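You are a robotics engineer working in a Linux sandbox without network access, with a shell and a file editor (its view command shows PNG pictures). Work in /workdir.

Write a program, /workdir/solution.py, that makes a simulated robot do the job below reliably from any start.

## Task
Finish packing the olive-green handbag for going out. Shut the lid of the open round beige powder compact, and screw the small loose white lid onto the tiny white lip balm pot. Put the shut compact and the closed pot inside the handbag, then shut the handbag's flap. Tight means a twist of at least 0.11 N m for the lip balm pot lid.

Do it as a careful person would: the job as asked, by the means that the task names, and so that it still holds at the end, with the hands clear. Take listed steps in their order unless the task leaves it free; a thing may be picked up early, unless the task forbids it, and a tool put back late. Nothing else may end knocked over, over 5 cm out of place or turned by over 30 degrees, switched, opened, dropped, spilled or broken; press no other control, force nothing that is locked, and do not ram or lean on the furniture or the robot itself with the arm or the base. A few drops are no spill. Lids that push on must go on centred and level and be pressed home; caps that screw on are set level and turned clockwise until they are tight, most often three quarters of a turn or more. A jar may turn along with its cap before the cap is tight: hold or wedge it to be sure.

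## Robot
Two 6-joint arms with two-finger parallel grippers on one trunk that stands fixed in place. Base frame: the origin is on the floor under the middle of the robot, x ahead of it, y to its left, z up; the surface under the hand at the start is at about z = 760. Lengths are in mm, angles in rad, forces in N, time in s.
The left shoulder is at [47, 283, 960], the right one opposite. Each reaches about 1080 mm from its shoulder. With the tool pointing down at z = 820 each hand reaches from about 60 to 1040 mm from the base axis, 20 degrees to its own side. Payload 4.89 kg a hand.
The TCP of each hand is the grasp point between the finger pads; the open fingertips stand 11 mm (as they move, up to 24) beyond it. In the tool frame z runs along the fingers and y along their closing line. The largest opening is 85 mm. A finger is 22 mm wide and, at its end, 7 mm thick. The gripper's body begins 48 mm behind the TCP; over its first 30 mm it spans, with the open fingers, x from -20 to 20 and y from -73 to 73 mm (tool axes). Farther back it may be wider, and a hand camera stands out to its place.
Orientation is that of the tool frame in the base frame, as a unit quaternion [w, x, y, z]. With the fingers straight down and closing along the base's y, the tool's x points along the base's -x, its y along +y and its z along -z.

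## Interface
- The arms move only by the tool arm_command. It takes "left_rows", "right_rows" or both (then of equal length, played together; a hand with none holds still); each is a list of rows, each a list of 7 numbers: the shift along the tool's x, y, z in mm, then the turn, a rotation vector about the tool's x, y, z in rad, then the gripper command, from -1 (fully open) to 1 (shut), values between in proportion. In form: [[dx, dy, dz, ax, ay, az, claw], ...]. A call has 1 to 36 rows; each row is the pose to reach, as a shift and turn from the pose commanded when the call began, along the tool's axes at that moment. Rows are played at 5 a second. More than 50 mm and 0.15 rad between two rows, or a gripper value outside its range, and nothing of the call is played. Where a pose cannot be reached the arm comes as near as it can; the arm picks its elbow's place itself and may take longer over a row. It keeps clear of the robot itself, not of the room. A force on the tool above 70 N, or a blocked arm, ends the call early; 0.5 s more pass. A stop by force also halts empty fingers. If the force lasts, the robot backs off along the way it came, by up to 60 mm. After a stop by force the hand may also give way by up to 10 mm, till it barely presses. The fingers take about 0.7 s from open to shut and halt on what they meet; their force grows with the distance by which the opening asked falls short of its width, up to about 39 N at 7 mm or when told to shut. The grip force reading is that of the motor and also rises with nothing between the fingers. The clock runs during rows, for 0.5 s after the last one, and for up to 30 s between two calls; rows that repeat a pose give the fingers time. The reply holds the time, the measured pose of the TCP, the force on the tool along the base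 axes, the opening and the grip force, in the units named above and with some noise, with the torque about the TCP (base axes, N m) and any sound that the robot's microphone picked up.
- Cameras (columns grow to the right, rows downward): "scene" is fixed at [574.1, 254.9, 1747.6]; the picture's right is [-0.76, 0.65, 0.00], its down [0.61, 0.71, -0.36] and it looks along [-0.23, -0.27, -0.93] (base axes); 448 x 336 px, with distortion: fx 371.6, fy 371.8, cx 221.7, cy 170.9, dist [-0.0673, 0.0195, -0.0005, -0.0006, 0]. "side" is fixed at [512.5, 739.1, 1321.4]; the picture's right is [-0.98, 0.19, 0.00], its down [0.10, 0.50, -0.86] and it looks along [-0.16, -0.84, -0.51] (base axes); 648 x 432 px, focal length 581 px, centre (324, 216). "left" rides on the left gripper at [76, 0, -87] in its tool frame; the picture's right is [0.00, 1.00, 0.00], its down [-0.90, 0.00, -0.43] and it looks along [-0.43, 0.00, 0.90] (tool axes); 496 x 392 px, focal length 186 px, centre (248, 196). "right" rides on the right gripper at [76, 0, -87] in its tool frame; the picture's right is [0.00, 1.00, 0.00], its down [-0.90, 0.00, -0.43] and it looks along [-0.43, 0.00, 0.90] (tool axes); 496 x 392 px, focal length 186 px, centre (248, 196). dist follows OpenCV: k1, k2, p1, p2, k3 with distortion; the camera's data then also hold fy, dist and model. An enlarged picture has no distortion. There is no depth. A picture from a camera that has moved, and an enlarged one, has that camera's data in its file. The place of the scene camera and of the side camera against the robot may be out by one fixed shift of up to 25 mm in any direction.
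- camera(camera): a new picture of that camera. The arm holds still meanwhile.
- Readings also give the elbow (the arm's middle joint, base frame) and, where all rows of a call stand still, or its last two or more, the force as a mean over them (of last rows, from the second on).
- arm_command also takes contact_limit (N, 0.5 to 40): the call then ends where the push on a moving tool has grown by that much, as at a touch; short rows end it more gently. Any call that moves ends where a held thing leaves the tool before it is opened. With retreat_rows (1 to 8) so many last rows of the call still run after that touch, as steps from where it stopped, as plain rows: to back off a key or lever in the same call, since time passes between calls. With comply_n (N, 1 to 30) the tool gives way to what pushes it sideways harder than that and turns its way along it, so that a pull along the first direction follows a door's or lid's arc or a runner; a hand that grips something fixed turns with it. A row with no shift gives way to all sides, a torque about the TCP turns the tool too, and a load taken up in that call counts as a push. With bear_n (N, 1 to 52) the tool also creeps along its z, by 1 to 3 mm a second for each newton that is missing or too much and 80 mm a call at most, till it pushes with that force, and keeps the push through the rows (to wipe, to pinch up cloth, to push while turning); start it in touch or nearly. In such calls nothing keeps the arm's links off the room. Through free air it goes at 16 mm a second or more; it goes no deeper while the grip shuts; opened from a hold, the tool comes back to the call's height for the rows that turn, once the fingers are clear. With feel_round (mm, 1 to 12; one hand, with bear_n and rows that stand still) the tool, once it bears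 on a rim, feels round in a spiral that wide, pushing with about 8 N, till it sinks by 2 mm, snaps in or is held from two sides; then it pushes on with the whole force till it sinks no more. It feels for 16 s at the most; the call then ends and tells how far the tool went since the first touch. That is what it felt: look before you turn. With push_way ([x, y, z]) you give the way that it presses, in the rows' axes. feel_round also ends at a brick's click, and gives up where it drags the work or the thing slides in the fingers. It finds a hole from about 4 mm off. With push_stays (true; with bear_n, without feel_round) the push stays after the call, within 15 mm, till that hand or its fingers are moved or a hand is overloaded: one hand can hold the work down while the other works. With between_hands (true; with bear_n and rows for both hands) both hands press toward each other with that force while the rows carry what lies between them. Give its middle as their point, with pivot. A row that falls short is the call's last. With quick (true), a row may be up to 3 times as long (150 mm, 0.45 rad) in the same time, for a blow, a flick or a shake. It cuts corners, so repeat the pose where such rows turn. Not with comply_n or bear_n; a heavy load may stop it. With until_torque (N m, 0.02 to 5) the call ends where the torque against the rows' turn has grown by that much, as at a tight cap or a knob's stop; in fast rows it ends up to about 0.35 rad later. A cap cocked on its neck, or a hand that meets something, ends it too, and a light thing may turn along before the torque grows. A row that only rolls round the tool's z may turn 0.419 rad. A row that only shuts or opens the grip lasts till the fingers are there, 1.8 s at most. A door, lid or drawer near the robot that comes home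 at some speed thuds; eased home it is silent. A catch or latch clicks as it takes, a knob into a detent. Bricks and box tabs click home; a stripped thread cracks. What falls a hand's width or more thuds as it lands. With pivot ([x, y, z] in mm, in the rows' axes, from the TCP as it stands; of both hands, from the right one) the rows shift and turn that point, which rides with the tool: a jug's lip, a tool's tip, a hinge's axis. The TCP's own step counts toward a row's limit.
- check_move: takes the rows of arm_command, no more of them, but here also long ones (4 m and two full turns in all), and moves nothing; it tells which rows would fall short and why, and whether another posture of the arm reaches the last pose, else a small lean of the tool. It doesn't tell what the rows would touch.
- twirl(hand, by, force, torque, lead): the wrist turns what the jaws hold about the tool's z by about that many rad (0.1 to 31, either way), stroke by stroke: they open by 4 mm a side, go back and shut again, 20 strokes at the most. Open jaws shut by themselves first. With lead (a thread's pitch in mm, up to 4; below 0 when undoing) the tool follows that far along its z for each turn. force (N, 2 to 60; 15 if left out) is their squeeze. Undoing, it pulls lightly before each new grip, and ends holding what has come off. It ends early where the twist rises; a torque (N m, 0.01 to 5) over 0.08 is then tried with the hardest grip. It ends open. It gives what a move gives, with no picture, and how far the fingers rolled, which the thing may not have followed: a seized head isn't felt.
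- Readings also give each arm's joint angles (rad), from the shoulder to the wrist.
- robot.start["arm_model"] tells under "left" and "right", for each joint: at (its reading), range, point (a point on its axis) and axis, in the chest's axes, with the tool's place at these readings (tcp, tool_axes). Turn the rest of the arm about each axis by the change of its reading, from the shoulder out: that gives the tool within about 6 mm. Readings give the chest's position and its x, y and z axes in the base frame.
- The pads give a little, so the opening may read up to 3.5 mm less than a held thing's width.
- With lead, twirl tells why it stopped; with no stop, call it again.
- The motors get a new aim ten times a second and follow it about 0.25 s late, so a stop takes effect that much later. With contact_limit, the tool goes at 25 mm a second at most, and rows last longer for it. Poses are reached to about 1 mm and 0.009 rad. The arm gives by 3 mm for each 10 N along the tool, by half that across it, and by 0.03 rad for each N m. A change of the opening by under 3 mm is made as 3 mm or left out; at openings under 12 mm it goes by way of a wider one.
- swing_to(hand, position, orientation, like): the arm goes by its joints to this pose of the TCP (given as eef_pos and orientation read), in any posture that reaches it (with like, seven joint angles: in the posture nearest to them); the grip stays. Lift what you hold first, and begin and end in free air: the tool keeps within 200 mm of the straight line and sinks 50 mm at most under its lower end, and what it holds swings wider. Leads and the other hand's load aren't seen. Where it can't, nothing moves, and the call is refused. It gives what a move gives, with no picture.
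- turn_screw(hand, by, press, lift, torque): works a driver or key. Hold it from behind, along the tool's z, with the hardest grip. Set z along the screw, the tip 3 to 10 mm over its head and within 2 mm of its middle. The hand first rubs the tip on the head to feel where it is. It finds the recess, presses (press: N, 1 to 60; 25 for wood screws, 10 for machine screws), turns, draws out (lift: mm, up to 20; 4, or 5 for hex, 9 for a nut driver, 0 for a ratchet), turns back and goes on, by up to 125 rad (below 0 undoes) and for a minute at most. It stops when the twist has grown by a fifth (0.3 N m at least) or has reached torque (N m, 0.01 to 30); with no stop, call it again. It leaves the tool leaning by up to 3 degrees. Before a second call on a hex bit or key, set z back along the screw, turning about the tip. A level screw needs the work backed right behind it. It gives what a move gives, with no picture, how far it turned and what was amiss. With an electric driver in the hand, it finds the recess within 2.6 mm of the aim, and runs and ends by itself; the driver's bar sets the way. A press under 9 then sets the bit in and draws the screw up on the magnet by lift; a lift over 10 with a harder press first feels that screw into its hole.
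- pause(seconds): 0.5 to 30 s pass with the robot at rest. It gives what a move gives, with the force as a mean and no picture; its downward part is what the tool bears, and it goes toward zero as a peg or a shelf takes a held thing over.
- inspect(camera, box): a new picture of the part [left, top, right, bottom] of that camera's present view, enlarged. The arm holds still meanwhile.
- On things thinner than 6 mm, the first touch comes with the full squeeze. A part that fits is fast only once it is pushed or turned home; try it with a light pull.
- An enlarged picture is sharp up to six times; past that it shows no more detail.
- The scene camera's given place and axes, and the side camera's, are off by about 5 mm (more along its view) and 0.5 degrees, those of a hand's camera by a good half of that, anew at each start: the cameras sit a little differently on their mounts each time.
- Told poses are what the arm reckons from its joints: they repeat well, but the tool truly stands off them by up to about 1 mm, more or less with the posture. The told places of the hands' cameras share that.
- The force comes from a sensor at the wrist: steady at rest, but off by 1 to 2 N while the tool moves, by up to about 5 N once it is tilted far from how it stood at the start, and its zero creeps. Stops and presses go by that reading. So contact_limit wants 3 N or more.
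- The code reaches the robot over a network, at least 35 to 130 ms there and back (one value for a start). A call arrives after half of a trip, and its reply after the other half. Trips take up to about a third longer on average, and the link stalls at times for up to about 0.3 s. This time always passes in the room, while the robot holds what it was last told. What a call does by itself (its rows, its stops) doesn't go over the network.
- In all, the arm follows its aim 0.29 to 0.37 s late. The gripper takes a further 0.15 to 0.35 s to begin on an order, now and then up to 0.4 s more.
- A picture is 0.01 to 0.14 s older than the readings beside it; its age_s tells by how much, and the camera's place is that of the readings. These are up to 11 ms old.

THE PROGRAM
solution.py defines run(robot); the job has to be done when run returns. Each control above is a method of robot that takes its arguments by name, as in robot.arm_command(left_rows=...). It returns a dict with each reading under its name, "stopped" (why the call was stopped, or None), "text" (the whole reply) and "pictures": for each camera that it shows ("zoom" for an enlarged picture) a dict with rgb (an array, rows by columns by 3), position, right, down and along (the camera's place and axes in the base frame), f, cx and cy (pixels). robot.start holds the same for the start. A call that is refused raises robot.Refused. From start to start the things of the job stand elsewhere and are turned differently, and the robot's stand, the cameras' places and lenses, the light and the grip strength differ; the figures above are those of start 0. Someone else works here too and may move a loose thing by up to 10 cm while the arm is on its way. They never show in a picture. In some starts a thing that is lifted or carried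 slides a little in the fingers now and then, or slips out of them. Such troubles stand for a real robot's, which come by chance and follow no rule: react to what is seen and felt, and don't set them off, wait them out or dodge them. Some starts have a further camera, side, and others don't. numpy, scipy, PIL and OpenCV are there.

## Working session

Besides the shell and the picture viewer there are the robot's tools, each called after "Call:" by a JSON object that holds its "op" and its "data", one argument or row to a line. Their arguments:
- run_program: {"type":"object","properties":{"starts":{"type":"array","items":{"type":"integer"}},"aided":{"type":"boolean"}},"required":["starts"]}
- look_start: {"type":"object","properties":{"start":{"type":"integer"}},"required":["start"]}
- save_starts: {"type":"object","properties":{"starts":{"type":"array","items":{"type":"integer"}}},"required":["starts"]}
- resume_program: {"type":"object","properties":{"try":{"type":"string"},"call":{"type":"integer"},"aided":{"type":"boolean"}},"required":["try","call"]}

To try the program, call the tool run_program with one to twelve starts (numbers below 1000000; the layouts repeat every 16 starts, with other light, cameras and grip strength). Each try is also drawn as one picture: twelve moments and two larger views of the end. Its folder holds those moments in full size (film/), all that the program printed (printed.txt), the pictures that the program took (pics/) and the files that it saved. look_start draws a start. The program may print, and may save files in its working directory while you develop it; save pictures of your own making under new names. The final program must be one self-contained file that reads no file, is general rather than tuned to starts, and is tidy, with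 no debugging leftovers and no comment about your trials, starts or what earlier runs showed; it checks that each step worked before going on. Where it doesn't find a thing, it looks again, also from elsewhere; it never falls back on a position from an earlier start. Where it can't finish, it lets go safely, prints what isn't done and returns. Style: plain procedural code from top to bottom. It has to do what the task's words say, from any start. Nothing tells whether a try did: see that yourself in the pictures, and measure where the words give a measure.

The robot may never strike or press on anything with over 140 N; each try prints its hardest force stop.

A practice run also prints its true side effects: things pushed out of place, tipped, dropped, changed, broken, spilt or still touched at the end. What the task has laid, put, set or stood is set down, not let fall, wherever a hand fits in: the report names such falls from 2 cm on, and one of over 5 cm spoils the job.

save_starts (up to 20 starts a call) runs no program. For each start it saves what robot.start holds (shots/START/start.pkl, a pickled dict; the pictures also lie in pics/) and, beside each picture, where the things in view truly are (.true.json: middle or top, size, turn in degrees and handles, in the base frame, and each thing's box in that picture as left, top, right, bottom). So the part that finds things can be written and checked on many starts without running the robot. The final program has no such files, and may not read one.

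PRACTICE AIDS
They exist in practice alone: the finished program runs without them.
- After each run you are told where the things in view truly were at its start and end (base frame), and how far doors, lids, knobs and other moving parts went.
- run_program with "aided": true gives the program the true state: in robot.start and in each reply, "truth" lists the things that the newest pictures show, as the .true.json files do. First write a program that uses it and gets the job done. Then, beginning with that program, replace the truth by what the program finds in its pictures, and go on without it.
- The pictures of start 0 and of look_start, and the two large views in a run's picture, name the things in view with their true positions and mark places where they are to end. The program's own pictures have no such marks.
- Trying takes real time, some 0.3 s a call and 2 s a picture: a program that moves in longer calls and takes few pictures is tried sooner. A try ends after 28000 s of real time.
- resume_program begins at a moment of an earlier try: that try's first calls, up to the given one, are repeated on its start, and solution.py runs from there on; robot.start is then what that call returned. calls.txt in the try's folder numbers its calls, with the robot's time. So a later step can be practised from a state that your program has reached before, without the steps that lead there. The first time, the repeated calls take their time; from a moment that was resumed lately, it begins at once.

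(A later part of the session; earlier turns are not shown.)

Call:
{"op": "run_program", "data": {
  "starts": [71,73,68,74,65],
  "aided": true
}}

```text
start 71: the program ran to its end; ended at 101 s after 45 calls; force stops 0; side effects: none; picture: runs/035_start71/film.png
truly, at the start (base frame, mm): beige compact lid middle [504.0, -79.0, 804.0], turned to 100.1 degrees (shut 0.0, open 120.0); lip balm pot middle [295.0, -69.0, 771.0], turned 98.0 degrees; olive handbag top [372.0, 334.0, 766.0], turned 32.0 degrees; powder compact middle [525.0, -41.0, 766.0], turned 151.0 degrees; olive handbag flap middle [318.0, 421.0, 951.0], turned to 150.0 degrees (shut 0.0, open 150.0); olive handbag middle [372.0, 334.0, 830.0], turned 32.0 degrees; lip balm pot lid middle [360.0, 10.0, 765.0], turned 90.0 degrees; highlighter box middle [640.0, -30.0, 764.0], turned -48.0 degrees
truly, at the end (base frame, mm): beige compact lid middle [525.0, -41.0, 777.0], turned to -0.0 degrees (shut 0.0, open 120.0); lip balm pot middle [295.0, -69.0, 771.0], turned 98.0 degrees; olive handbag top [373.0, 335.0, 766.0], turned 31.0 degrees; powder compact middle [525.0, -41.0, 766.0], turned 151.0 degrees; olive handbag flap middle [384.0, 316.0, 888.0], turned to -0.0 degrees (shut 0.0, open 150.0)
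truly, parts that move: beige compact lid turns from 0 (shut) to 120 (open) degrees: 100.1 at the start, -0 to 100.1 on the way, -0 at the end; olive handbag flap turns from 0 (shut) to 150 (open) degrees: 150 at the start, -0 to 150 on the way, -0 at the end; nude eyeshadow palette lid turns from 0 (shut) to 120 (open) degrees: -0 at the start, -0 to -0 on the way, -0 at the end; binder clip lever turns from 0 (shut) to 41 (open) degrees: -0 at the start, -0 to -0 on the way, -0 at the end; rose eyeshadow palette lid turns from 0 (shut) to 120 (open) degrees: -0 at the start, -0 to -0 on the way, -0 at the end; kitchen scale tare button slides from 0 (shut) to 2 (open) mm: -0 at the start, -0 to -0 on the way, -0 at the end
Setback: test ajar 68
The handbag is packed and shut.

start 73: the program ran to its end; ended at 97 s after 43 calls; force stops 0; side effects: none; picture: runs/035_start73/film.png
truly, at the start (base frame, mm): beige compact lid middle [519.0, -161.0, 804.0], turned to 100.1 degrees (shut 0.0, open 120.0); lip balm pot middle [378.0, -286.0, 771.0], turned 177.0 degrees; powder compact middle [504.0, -202.0, 766.0], turned -20.0 degrees; olive handbag flap middle [674.0, 163.0, 951.0], turned to 150.0 degrees (shut 0.0, open 150.0)
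truly, at the end (base frame, mm): beige compact lid middle [504.0, -202.0, 777.0], turned to -0.0 degrees (shut 0.0, open 120.0); lip balm pot middle [378.0, -286.0, 771.0], turned 177.0 degrees; powder compact middle [504.0, -202.0, 766.0], turned -20.0 degrees; olive handbag flap middle [584.0, 77.0, 888.0], turned to -0.0 degrees (shut 0.0, open 150.0)
truly, parts that move: beige compact lid turns from 0 (shut) to 120 (open) degrees: 100.1 at the start, -0 to 100.1 on the way, -0 at the end; olive handbag flap turns from 0 (shut) to 150 (open) degrees: 150 at the start, -0 to 150 on the way, -0 at the end; nude eyeshadow palette lid turns from 0 (shut) to 120 (open) degrees: -0 at the start, -0 to -0 on the way, -0 at the end; binder clip lever turns from 0 (shut) to 41 (open) degrees: -0 at the start, -0 to -0 on the way, -0 at the end; rose eyeshadow palette lid turns from 0 (shut) to 120 (open) degrees: -0 at the start, -0 to -0 on the way, -0 at the end; pink compact lid turns from 0 (shut) to 120 (open) degrees: -0 at the start, -0 to -0 on the way, -0 at the end; water spray bottle trigger turns from 0 (shut) to 20 (open) degrees: -0 at the start, -0 to -0 on the way, -0 at the end; desk fan vanes turns from 0 (shut) to 180 (open) degrees: -0 at the start, -0 to -0 on the way, -0 at the end
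Setback: test ajar 68
The handbag is packed and shut.

start 68: the program ran to its end; ended at 164 s after 86 calls; force stops 0; side effects: none; picture: runs/035_start68/film.png
truly, at the start (base frame, mm): beige compact lid middle [479.0, -153.0, 804.0], turned to 100.1 degrees (shut 0.0, open 120.0); lip balm pot middle [428.0, -88.0, 771.0], turned -3.0 degrees; olive handbag top [569.0, 96.0, 766.0], turned 51.0 degrees; powder compact middle [467.0, -195.0, 766.0], turned -15.0 degrees; olive handbag flap middle [490.0, 161.0, 951.0], turned to 150.0 degrees (shut 0.0, open 150.0)
truly, at the end (base frame, mm): beige compact lid middle [467.0, -194.0, 782.0], turned to 8.9 degrees (shut 0.0, open 120.0); lip balm pot middle [428.0, -88.0, 771.0], turned -3.0 degrees; olive handbag top [569.0, 96.0, 766.0], turned 51.0 degrees; powder compact middle [467.0, -195.0, 766.0], turned -15.0 degrees; olive handbag flap middle [490.0, 161.0, 951.0], turned to 150.0 degrees (shut 0.0, open 150.0)
truly, parts that move: beige compact lid turns from 0 (shut) to 120 (open) degrees: 100.1 at the start, 8.9 to 100.1 on the way, 8.9 at the end; olive handbag flap turns from 0 (shut) to 150 (open) degrees: 150 at the start, 150 to 150 on the way, 150 at the end; nude eyeshadow palette lid turns from 0 (shut) to 120 (open) degrees: -0 at the start, -0 to -0 on the way, -0 at the end; binder clip lever turns from 0 (shut) to 41 (open) degrees: -0 at the start, -0 to -0 on the way, -0 at the end; rose eyeshadow palette lid turns from 0 (shut) to 120 (open) degrees: -0 at the start, -0 to -0 on the way, -0 at the end
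Setback: test ajar 9
Setback: the open compact is not where it was
Setback: the open compact is not where it was
Setback: the open compact is not where it was
Setback: the open compact is not where it was
Setback: the open compact is not where it was
Setback: the open compact is not where it was
Setback: the open compact is not where it was
Not done: shutting the compact, screwing the lid on, tightening the lid, packing the compact, packing the pot, shutting the flap

start 74: the program ran to its end; ended at 93 s after 43 calls; force stops 0; side effects: none; picture: runs/035_start74/film.png
truly, at the start (base frame, mm): beige compact lid middle [357.0, -255.0, 804.0], turned to 100.1 degrees (shut 0.0, open 120.0); lip balm pot middle [423.0, -124.0, 771.0], turned 71.0 degrees; olive handbag top [405.0, 50.0, 766.0], turned 33.0 degrees; powder compact middle [362.0, -298.0, 766.0], turned 7.0 degrees; olive handbag flap middle [349.0, 135.0, 951.0], turned to 150.0 degrees (shut 0.0, open 150.0); olive handbag middle [405.0, 50.0, 830.0], turned 33.0 degrees; makeup brush middle [520.0, -490.0, 776.0], turned 94.0 degrees; makeup brush middle [585.0, -490.0, 776.0], turned 87.0 degrees; nude eyeshadow palette lid middle [610.0, -240.0, 771.0], turned to -0.0 degrees (shut 0.0, open 120.0); thin bangle middle [645.0, -345.0, 762.0], turned 120.0 degrees
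truly, at the end (base frame, mm): beige compact lid middle [362.0, -298.0, 777.0], turned to -0.0 degrees (shut 0.0, open 120.0); lip balm pot middle [423.0, -124.0, 771.0], turned 71.0 degrees; olive handbag top [405.0, 50.0, 766.0], turned 33.0 degrees; powder compact middle [362.0, -298.0, 766.0], turned 7.0 degrees; olive handbag flap middle [417.0, 32.0, 888.0], turned to -0.0 degrees (shut 0.0, open 150.0)
truly, parts that move: beige compact lid turns from 0 (shut) to 120 (open) degrees: 100.1 at the start, -0 to 100.1 on the way, -0 at the end; olive handbag flap turns from 0 (shut) to 150 (open) degrees: 150 at the start, -0 to 150 on the way, -0 at the end; nude eyeshadow palette lid turns from 0 (shut) to 120 (open) degrees: -0 at the start, -0 to -0 on the way, -0 at the end; binder clip lever turns from 0 (shut) to 41 (open) degrees: -0 at the start, -0 to -0 on the way, -0 at the end; rose eyeshadow palette lid turns from 0 (shut) to 120 (open) degrees: -0 at the start, -0 to -0 on the way, -0 at the end; pink compact lid turns from 0 (shut) to 120 (open) degrees: -0 at the start, -0 to -0 on the way, -0 at the end; kitchen scale tare button slides from 0 (shut) to 2 (open) mm: -0 at the start, -0 to -0 on the way, -0 at the end
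Setback: test ajar 17
The handbag is packed and shut.

start 65: the program ran to its end; ended at 103 s after 45 calls; force stops 0; side effects: none; picture: runs/035_start65/film.png
truly, at the start (base frame, mm): beige compact lid middle [405.0, -445.0, 804.0], turned to 100.1 degrees (shut 0.0, open 120.0); lip balm pot middle [350.0, -224.0, 771.0], turned -94.0 degrees; olive handbag top [490.0, 107.0, 766.0], turned 145.0 degrees; powder compact middle [403.0, -401.0, 766.0], turned -178.0 degrees; olive handbag flap middle [432.0, 23.0, 951.0], turned to 150.0 degrees (shut 0.0, open 150.0); soft handbag middle [631.0, -750.0, 823.0]; olive handbag middle [490.0, 107.0, 830.0], turned 145.0 degrees; makeup brush middle [570.0, -490.0, 776.0], turned 94.0 degrees; makeup brush middle [635.0, -490.0, 776.0], turned 87.0 degrees; lip balm pot lid middle [360.0, -90.0, 765.0], turned 90.0 degrees
truly, at the end (base frame, mm): beige compact lid middle [403.0, -401.0, 777.0], turned to -0.0 degrees (shut 0.0, open 120.0); lip balm pot middle [350.0, -224.0, 771.0], turned -94.0 degrees; olive handbag top [490.0, 107.0, 766.0], turned 145.0 degrees; powder compact middle [403.0, -401.0, 766.0], turned -178.0 degrees; olive handbag flap middle [502.0, 125.0, 888.0], turned to -0.0 degrees (shut 0.0, open 150.0)
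truly, parts that move: beige compact lid turns from 0 (shut) to 120 (open) degrees: 100.1 at the start, -0 to 100.1 on the way, -0 at the end; olive handbag flap turns from 0 (shut) to 150 (open) degrees: 150 at the start, -0 to 150 on the way, -0 at the end; pink compact lid turns from 0 (shut) to 120 (open) degrees: -0 at the start, -0 to -0 on the way, -0 at the end; nude eyeshadow palette lid turns from 0 (shut) to 120 (open) degrees: -0 at the start, -0 to -0 on the way, -0 at the end; rose eyeshadow palette lid turns from 0 (shut) to 120 (open) degrees: -0 at the start, -0 to -0 on the way, -0 at the end; binder clip lever turns from 0 (shut) to 41 (open) degrees: -0 at the start, -0 to -0 on the way, -0 at the end; kitchen scale tare button slides from 0 (shut) to 2 (open) mm: -0 at the start, -0 to -0 on the way, -0 at the end
Setback: test ajar 17
The handbag is packed and shut.
```

```bash
cd /workdir; ls dev; ls -d runs/* 2>/dev/null | tail -20; ls
```

```text
aj.pkl
aj.py
base.py
cal.pkl
cal.py
collect.py
dat.py
dbg.py
e1.py
e2.py
e3.py
e4.py
e5.py
e6.py
e7.py
e8.py
ed.py
expo.py
fp.py
fp1.pkl
fp2.pkl
geo.py
hook1.py
hook2.py
ib.py
ins.py
lg.sh
m.py
m1.txt
m2.txt
m_left.png
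m_right.png
m_scene.png
m_side.png
mk.sh
mm.sh
mock.py
mont.py
p1.py
p2.py
p3.py
p4.py
pre.py
rb.py
sl.py
sol.py
summ.py
t.py
tp.py
truth.py
turn.py
tv.py
util.py
v.png
v2.png
vis.py
vw.py
runs/032_start65
runs/032_start66
runs/032_start67
runs/032_start68
runs/032_start69
runs/032_start70
runs/032_start71
runs/032_start72
runs/032_start73
runs/032_start74
runs/032_start75
runs/033_start52
runs/034_start68
runs/034_start71
runs/034_start73
runs/035_start65
runs/035_start68
runs/035_start71
runs/035_start73
runs/035_start74
dev
pics
runs
shots
solution.py
start0
```

```bash
cd /workdir/dev; cat p1.py
```

```text
"""Pack the handbag: shut the compact, screw the lid on the pot, put both in, shut the flap.

Lengths are in mm and angles in rad. The place of a thing is (x, y, z of its foot, yaw, hinge angle).
A hinged thing's own y points to its hinge; a pot on its side lies along y and has a right angle as
its last figure. Things are found by fitting their outlines to the edges in the hand cameras'
pictures, and every move is checked against a model of what was found.
"""
import itertools
from types import SimpleNamespace

import cv2
import numpy as np
from scipy.spatial.transform import Rotation as Rot

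TABLE = 760.0
UP = np.array([0.0, 0.0, 1.0])
DOWN = np.diag([-1.0, 1.0, -1.0])
SIDE = {"right": 1, "left": -1}
OTHER = {"right": "left", "left": "right"}
RNG = np.random.default_rng(0)

# Radius and height of the round things.
SIZE = {"lid": (13.5, 11), "pot": (13.5, 22.5), "closed pot": (13.5, 25.5),
        "open compact": (34, 12), "shut compact": (34, 21)}
# Their visible circles: radius, height, middle of the arc (0 faces the camera), half its span.
RINGS = {
    "lid": [(13.1, 10.8, 0, np.pi), (13.4, 0.8, 0, 1.2)],
    "pot": [(8.3, 22.4, 0, np.pi), (8.3, 14.5, np.pi, 1.2), (9.7, 22.3, 0, 1.4),
            (13.4, 14.5, 2.0, 0.6), (13.4, 14.5, -2.0, 0.6), (12.9, 1.2, 0, 1.1)],
    "closed pot": [(13.1, 25.3, 0, np.pi), (13.4, 15.3, 0, 1.2), (12.9, 1.2, 0, 1.1)],
    "open compact": [(29, 12.6, 0, np.pi), (33.8, 10, np.pi, 1.4), (34, 4, 0, 1.4)],
    "shut compact": [(34, 20.3, np.pi, 1.6), (33.5, 2, 0, 1.4)],
}
# The match of those circles from which a thing counts as seen.
SURE = {"lid": 0.6, "pot": 0.4, "closed pot": 0.45, "open compact": 0.45, "shut compact": 0.45}
# The fingers' opening on the way to a thing, and the height of their tips over its foot as they grip.
OPENING = {"lid": 42, "pot": 42, "closed pot": 42, "open compact": 85, "shut compact": 85}
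GRIP_HEIGHT = {"lid": 2.5, "pot": 3, "closed pot": 10, "open compact": 2.5, "shut compact": 6}
TILTS = range(-50, 51, 10)
COMPACT_HINGE = (33.5, 12)
BAG_FLOOR = 6
BAG_HINGE = (48.5, 143)
FLAP_OPEN = np.radians(150)

MOUNT = np.array([76, 0, -87.2])
MOUNT_AXES = np.array([[0, 1, 0], [-0.9027, 0, -0.4303], [-0.4303, 0, 0.9027]]).T
STAND_FRONT = 215
WORKSPACE = np.array([[270, -500, TABLE], [730, 520, TABLE + 500]])
RESTS = (380, 350, 640), (400, 450, 640), (380, 540, 620), (340, 620, 470)
DETOURS = [rise * UP for rise in (0, 50, 110, 180, 270)] + [
    np.array([out * np.cos(a), out * np.sin(a), rise]) for a in np.arange(8) * np.pi / 4 for out in (90, 210) for rise in (0, 110)]
CELL = 2
GRID = np.stack(np.meshgrid(np.arange(150, 850, CELL), np.arange(-650, 650, CELL), [TABLE], indexing="ij"), -1)[:, :, 0]

state = SimpleNamespace()


class Setback(Exception):
    """A step did not go as it should; the program looks round anew and tries it again."""


# ---------------------------------------------------------------- outlines

def dashes(points):
    return np.stack([points[:-1], points[1:]], 1)


def line(a, b, count):
    return dashes(np.linspace(a, b, count + 1))


def arc(radius, z, middle, half, count=None):
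    a = middle + np.linspace(-half, half, (count or int(13 * half)) + 1)
    radius = radius / np.cos((a[1] - a[0]) / 2)
    return dashes(np.c_[radius * np.cos(a), radius * np.sin(a), np.full(len(a), z)])


def placed(points, places, hinge=None):
    """Points of a thing, or of its hinged part as it lies when shut, at each of these places."""
    x, y, z = np.moveaxis(np.asarray(points, float), -1, 0)
    px, py, pz, yaw, angle = np.reshape(np.transpose(places), (5, -1) + (1,) * x.ndim)
    if hinge:
        y, z = hinge[0] + y * np.cos(angle) + z * np.sin(angle), hinge[1] - y * np.sin(angle) + z * np.cos(angle)
    return np.stack([px + x * np.cos(yaw) - y * np.sin(yaw), py + x * np.sin(yaw) + y * np.cos(yaw), pz + z], -1)


def rounded_rim(inset):
    quarter = np.vstack([line((0, 47.5 - inset, 140), (87.5, 47.5 - inset, 140), 6),
                         arc(30 - inset, 140, np.pi / 4, np.pi / 4, 5) + [87.5, 17.5, 0],
                         line((117.5 - inset, 0, 140), (117.5 - inset, 17.5, 140), 3)])
    return np.vstack([quarter * [sx, sy, 1] for sx in (1, -1) for sy in (1, -1)])


BAG_RIM = np.vstack([rounded_rim(0), rounded_rim(4.6)])
FLAP_TRIM = np.vstack([line(a, b, count) * [sx, 1, 1] for sx in (1, -1) for a, b, count in (
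    ((113.5, -3, 0), (113.5, -85, 0), 7), ((113.5, -101.5, -8), (113.5, -101.5, -55), 3),
    ((0, -101, -90), (80, -101, -90), 5))])
COMPACT_LID = np.vstack([arc(r, z, 0, np.pi) - [0, 33.5, 0] for r, z in ((29, -0.4), (34.1, 0), (33.3, 8.2))])
AJAR_LID = np.vstack([arc(33.7, 8, 0, np.pi), arc(34.1, 0, -np.pi / 2, 1.3)]) - [0, 33.5, 0]
AJAR_BASE = np.vstack([arc(r, z, -np.pi / 2, 1.3, 10) for r, z in ((29, 12.6), (34, 8))])
POT_HOOPS = np.vstack([arc(r, z, -np.pi / 2, 1.1, 9) for r, z in ((12.5, -12.7), (13.4, 1.9), (13.1, 12.7))])
POT_AXIS = line((0, 0, -11), (0, 0, 11), 9)
FINGER_PAD = np.vstack([line((11, 49.32, -25), (11, 49.32, 4), 14), line((11, 44.27, -25), (11, 44.27, 4), 14),
                        line((11, 44.5, -26.77), (11, 48.5, -26.77), 6), line((-11, 42.72, -18), (-11, 42.72, 3), 12),
                        line((8.5, 43.8, 10.85), (8.5, 47.3, 10.85), 10), line((6, 42.84, 11), (-5, 42.84, 11), 8)])


def flanks(axis, radius, eye):
    """The two edges that an eye sees of a rod that runs along these dashes."""
    across = np.cross(axis[:, :, 1:] - axis[:, :, :1], axis - eye)
    across *= radius / np.linalg.norm(across, axis=-1, keepdims=True)
    return np.concatenate([axis + across, axis - across], 1)


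def outline(name, places, eye):
    """The dashes that a camera at eye sees of a thing at each of these places."""
    if name == "bag":
        return np.concatenate([placed(BAG_RIM, places), flanks(placed(FLAP_TRIM, places, BAG_HINGE), 3.6, eye)], 1)
    if name == "tipped pot":
        hoops, axis = (placed(part, places, (0, 13.5)) for part in (POT_HOOPS, POT_AXIS))
        return np.concatenate([hoops, flanks(axis, 13.5, eye)], 1)
    if name == "bag front":
        return placed(BAG_RIM[BAG_RIM[:, 0, 1] < 18], places)
    if name == "ajar compact":
        return np.concatenate([placed(AJAR_LID, places, COMPACT_HINGE), placed(AJAR_BASE, places)], 1)
    if name == "compact lid":
        return placed(COMPACT_LID, places, COMPACT_HINGE)
    facing = np.array(places)
    facing[:, 3] = np.arctan2(eye[1] - facing[:, 1], eye[0] - facing[:, 0])
    return placed(np.vstack([arc(*ring) for ring in RINGS[name]]), facing)


# ---------------------------------------------------------------- pictures

def project(view, points):
    d = (points - view["eye"]) @ view["axes"]
    return view["centre"] + view["f"] * d[..., :2] / np.maximum(d[..., 2:], 1)


def sample(image, pixels):
    rows = pixels.reshape(-1, pixels.shape[-2], 2).astype(np.float32)
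    return cv2.remap(image, rows, None, cv2.INTER_LINEAR).reshape(*pixels.shape[:-1], -1)


def log_colours(view):
    return cv2.GaussianBlur(np.log(view["rgb"].astype(np.float32) + 12), (0, 0), 1.1)


def tints(view):
    """Red over green and green over blue, which shade hardly changes."""
    return -np.diff(log_colours(view), axis=2)


def edges(view, blur):
    """Crisp edges of any contrast, as the cosine and sine of twice their direction."""
    if "edges" not in view:
        gy, gx = np.gradient(log_colours(view), axis=(0, 1))
        field = np.dstack([(gx * gx - gy * gy).sum(2), 2 * (gx * gy).sum(2)])
        power = np.linalg.norm(field, axis=2)
        level = 0.5 * power + 1.5 * cv2.GaussianBlur(power, (0, 0), 3) + 6 * np.median(power) + 1e-5
        view["edges"] = {0: field / level[..., None]}
    if blur not in view["edges"]:
        view["edges"][blur] = cv2.GaussianBlur(view["edges"][0], (0, 0), blur)
    return view["edges"][blur]


def match(view, outlines, blur=0):
    """How well each outline lies on edges: about 1 at best, about 0 by chance."""
    ends = project(view, outlines)
    dx, dy = np.moveaxis(ends[..., 1, :] - ends[..., 0, :], -1, 0)
    edge = sample(edges(view, blur), (ends[..., 0, :] + ends[..., 1, :]) / 2)
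    return ((edge[..., 0] * (dy * dy - dx * dx) - 2 * edge[..., 1] * dx * dy) / (dx * dx + dy * dy + 1e-9)).mean(-1)


def climb(score, guess, spread, blurs, count=160):
    """Maximise score(candidates, blur) by sampling ever closer round the best candidates."""
    mean, cov = np.array(guess, float), np.diag(np.square(spread))
    for blur in np.repeat(blurs, 3):
        candidates = np.vstack([mean, RNG.multivariate_normal(mean, cov, count)])
        best = candidates[np.argsort(-score(candidates, blur))[:count // 10]]
        cov = 0.25 * cov + 0.75 * (best - mean).T @ (best - mean) / len(best)
        mean = best.mean(0)
    return float(score(mean[None], 0)[0]), mean


def fit(view, name, guess, spread, blurs=(2, 1, 0)):
    return climb(lambda places, blur: match(view, outline(name, places, view["eye"]), blur), guess, spread, blurs)


def fit_mount(views):
    """The camera's shift and turn on its mount, from pictures of the two open fingers."""
    spread = np.array([2.5, 2.5, 3.5, 0.004, 0.004, 0.004])

    def score(errors, blur):
        turns = Rot.from_rotvec(errors[:, 3:]).as_matrix()[:, None]
        pads = [MOUNT + (FINGER_PAD * [1, sy, 1] - MOUNT - errors[:, None, None, :3]) @ turns for sy in (-1, 1)]
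        likely = 1 - 0.002 * ((errors / spread) ** 2).sum(1)
        return likely * sum(match(view, pad, blur) for view, pad in zip(views, pads)) / 2

    return max((climb(score, np.zeros(6), spread, (16, 8, 4, 2, 1, 1, 0, 0), 240) for _ in range(2)), key=lambda f: f[0])


def candidates(view, name, middle, reach, count):
    """The best fits, as (score, place), of a round thing within reach of middle."""
    step = np.linalg.norm(view["eye"] - middle[:3]) / view["f"] * 2.5
    span = np.arange(-reach, reach, step)
    tipped = name == "tipped pot"
    yaws = np.arange(20 if tipped else 1) * np.pi / 10
    places = np.array(np.meshgrid(middle[0] + span, middle[1] + span, middle[2], yaws, tipped * np.pi / 2)).reshape(5, -1).T
    scores = np.concatenate([match(view, outline(name, part, view["eye"])[:, ::3], 1)
                             for part in np.array_split(places, len(places) // 2000 + 1)])
    fits = []
    for _ in range(count):
        peak = places[scores.argmax()]
        scores[np.linalg.norm((places - peak)[:, :2], axis=1) < 4 * step] = -1
        fits.append(fit(view, name, peak, [step / 2, step / 2, 0, 0.1 * tipped, 0], (1, 0)))
    return fits


def fit_compact_lid(view, place):
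    """Where the open compact's hinge is and how far its lid stands open."""
    places = np.array(np.meshgrid(*place[:3], np.arange(0, 2 * np.pi, 0.03), np.arange(1.15, 2.15, 0.05))).reshape(5, -1).T
    best = places[np.argsort(-match(view, outline("compact lid", places, None)[:, ::2], 2))[:12:3]]
    return max((fit(view, "compact lid", p, [0, 0, 0, 0.03, 0.03], (1, 0)) for p in best), key=lambda f: f[0])


def fit_ajar_compact(view, guess):
    """The place of a compact whose lid has got part of the way down and hides its base."""
    starts = [[*guess[:3], yaw, angle] for yaw in np.arange(8) * np.pi / 4 for angle in (0.3, 0.7, 1.1)]
    return max((fit(view, "ajar compact", p, [8, 8, 0, 0.3, 0.15], (12, 6, 3, 1, 0)) for p in starts), key=lambda f: f[0])


def fit_bag(view, table_tint):
    """The bag's rough place: its outline fitted, at every yaw, on the largest olive patch."""
    tint = tints(view) - table_tint
    olive = (tint[..., 1] > 0.15) & (tint[..., 1] < 0.6) & (tint[..., 0] > -0.15) & (tint[..., 0] < 0.09)
    count, labels, stats, middles = cv2.connectedComponentsWithStats(
        cv2.morphologyEx(olive.astype(np.uint8), cv2.MORPH_CLOSE, np.ones((9, 9))))
    if count < 2:
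        return 0.0, None
    patch = 1 + stats[1:, cv2.CC_STAT_AREA].argmax()
    mask = cv2.GaussianBlur((labels == patch).astype(np.float32), (0, 0), 4)
    ray = view["axes"] @ [*(middles[patch] - view["centre"]) / view["f"], 1]
    x, y, _ = view["eye"] + ray * (TABLE + 140 - view["eye"][2]) / ray[2]

    def score(places, blur):
        lines = outline("bag", places, view["eye"])[:, ::2]
        return match(view, lines, blur) + 0.1 * blur * np.minimum(sample(mask, project(view, lines[:, :, 0])), 0.4).mean((1, 2))

    return max((climb(score, [x + 45 * np.sin(yaw), y - 45 * np.cos(yaw), TABLE, yaw, FLAP_OPEN],
                      [25, 25, 0, 0.25, 0], (6, 3, 1), 100) for yaw in np.arange(12) * np.pi / 6), key=lambda f: f[0])
```

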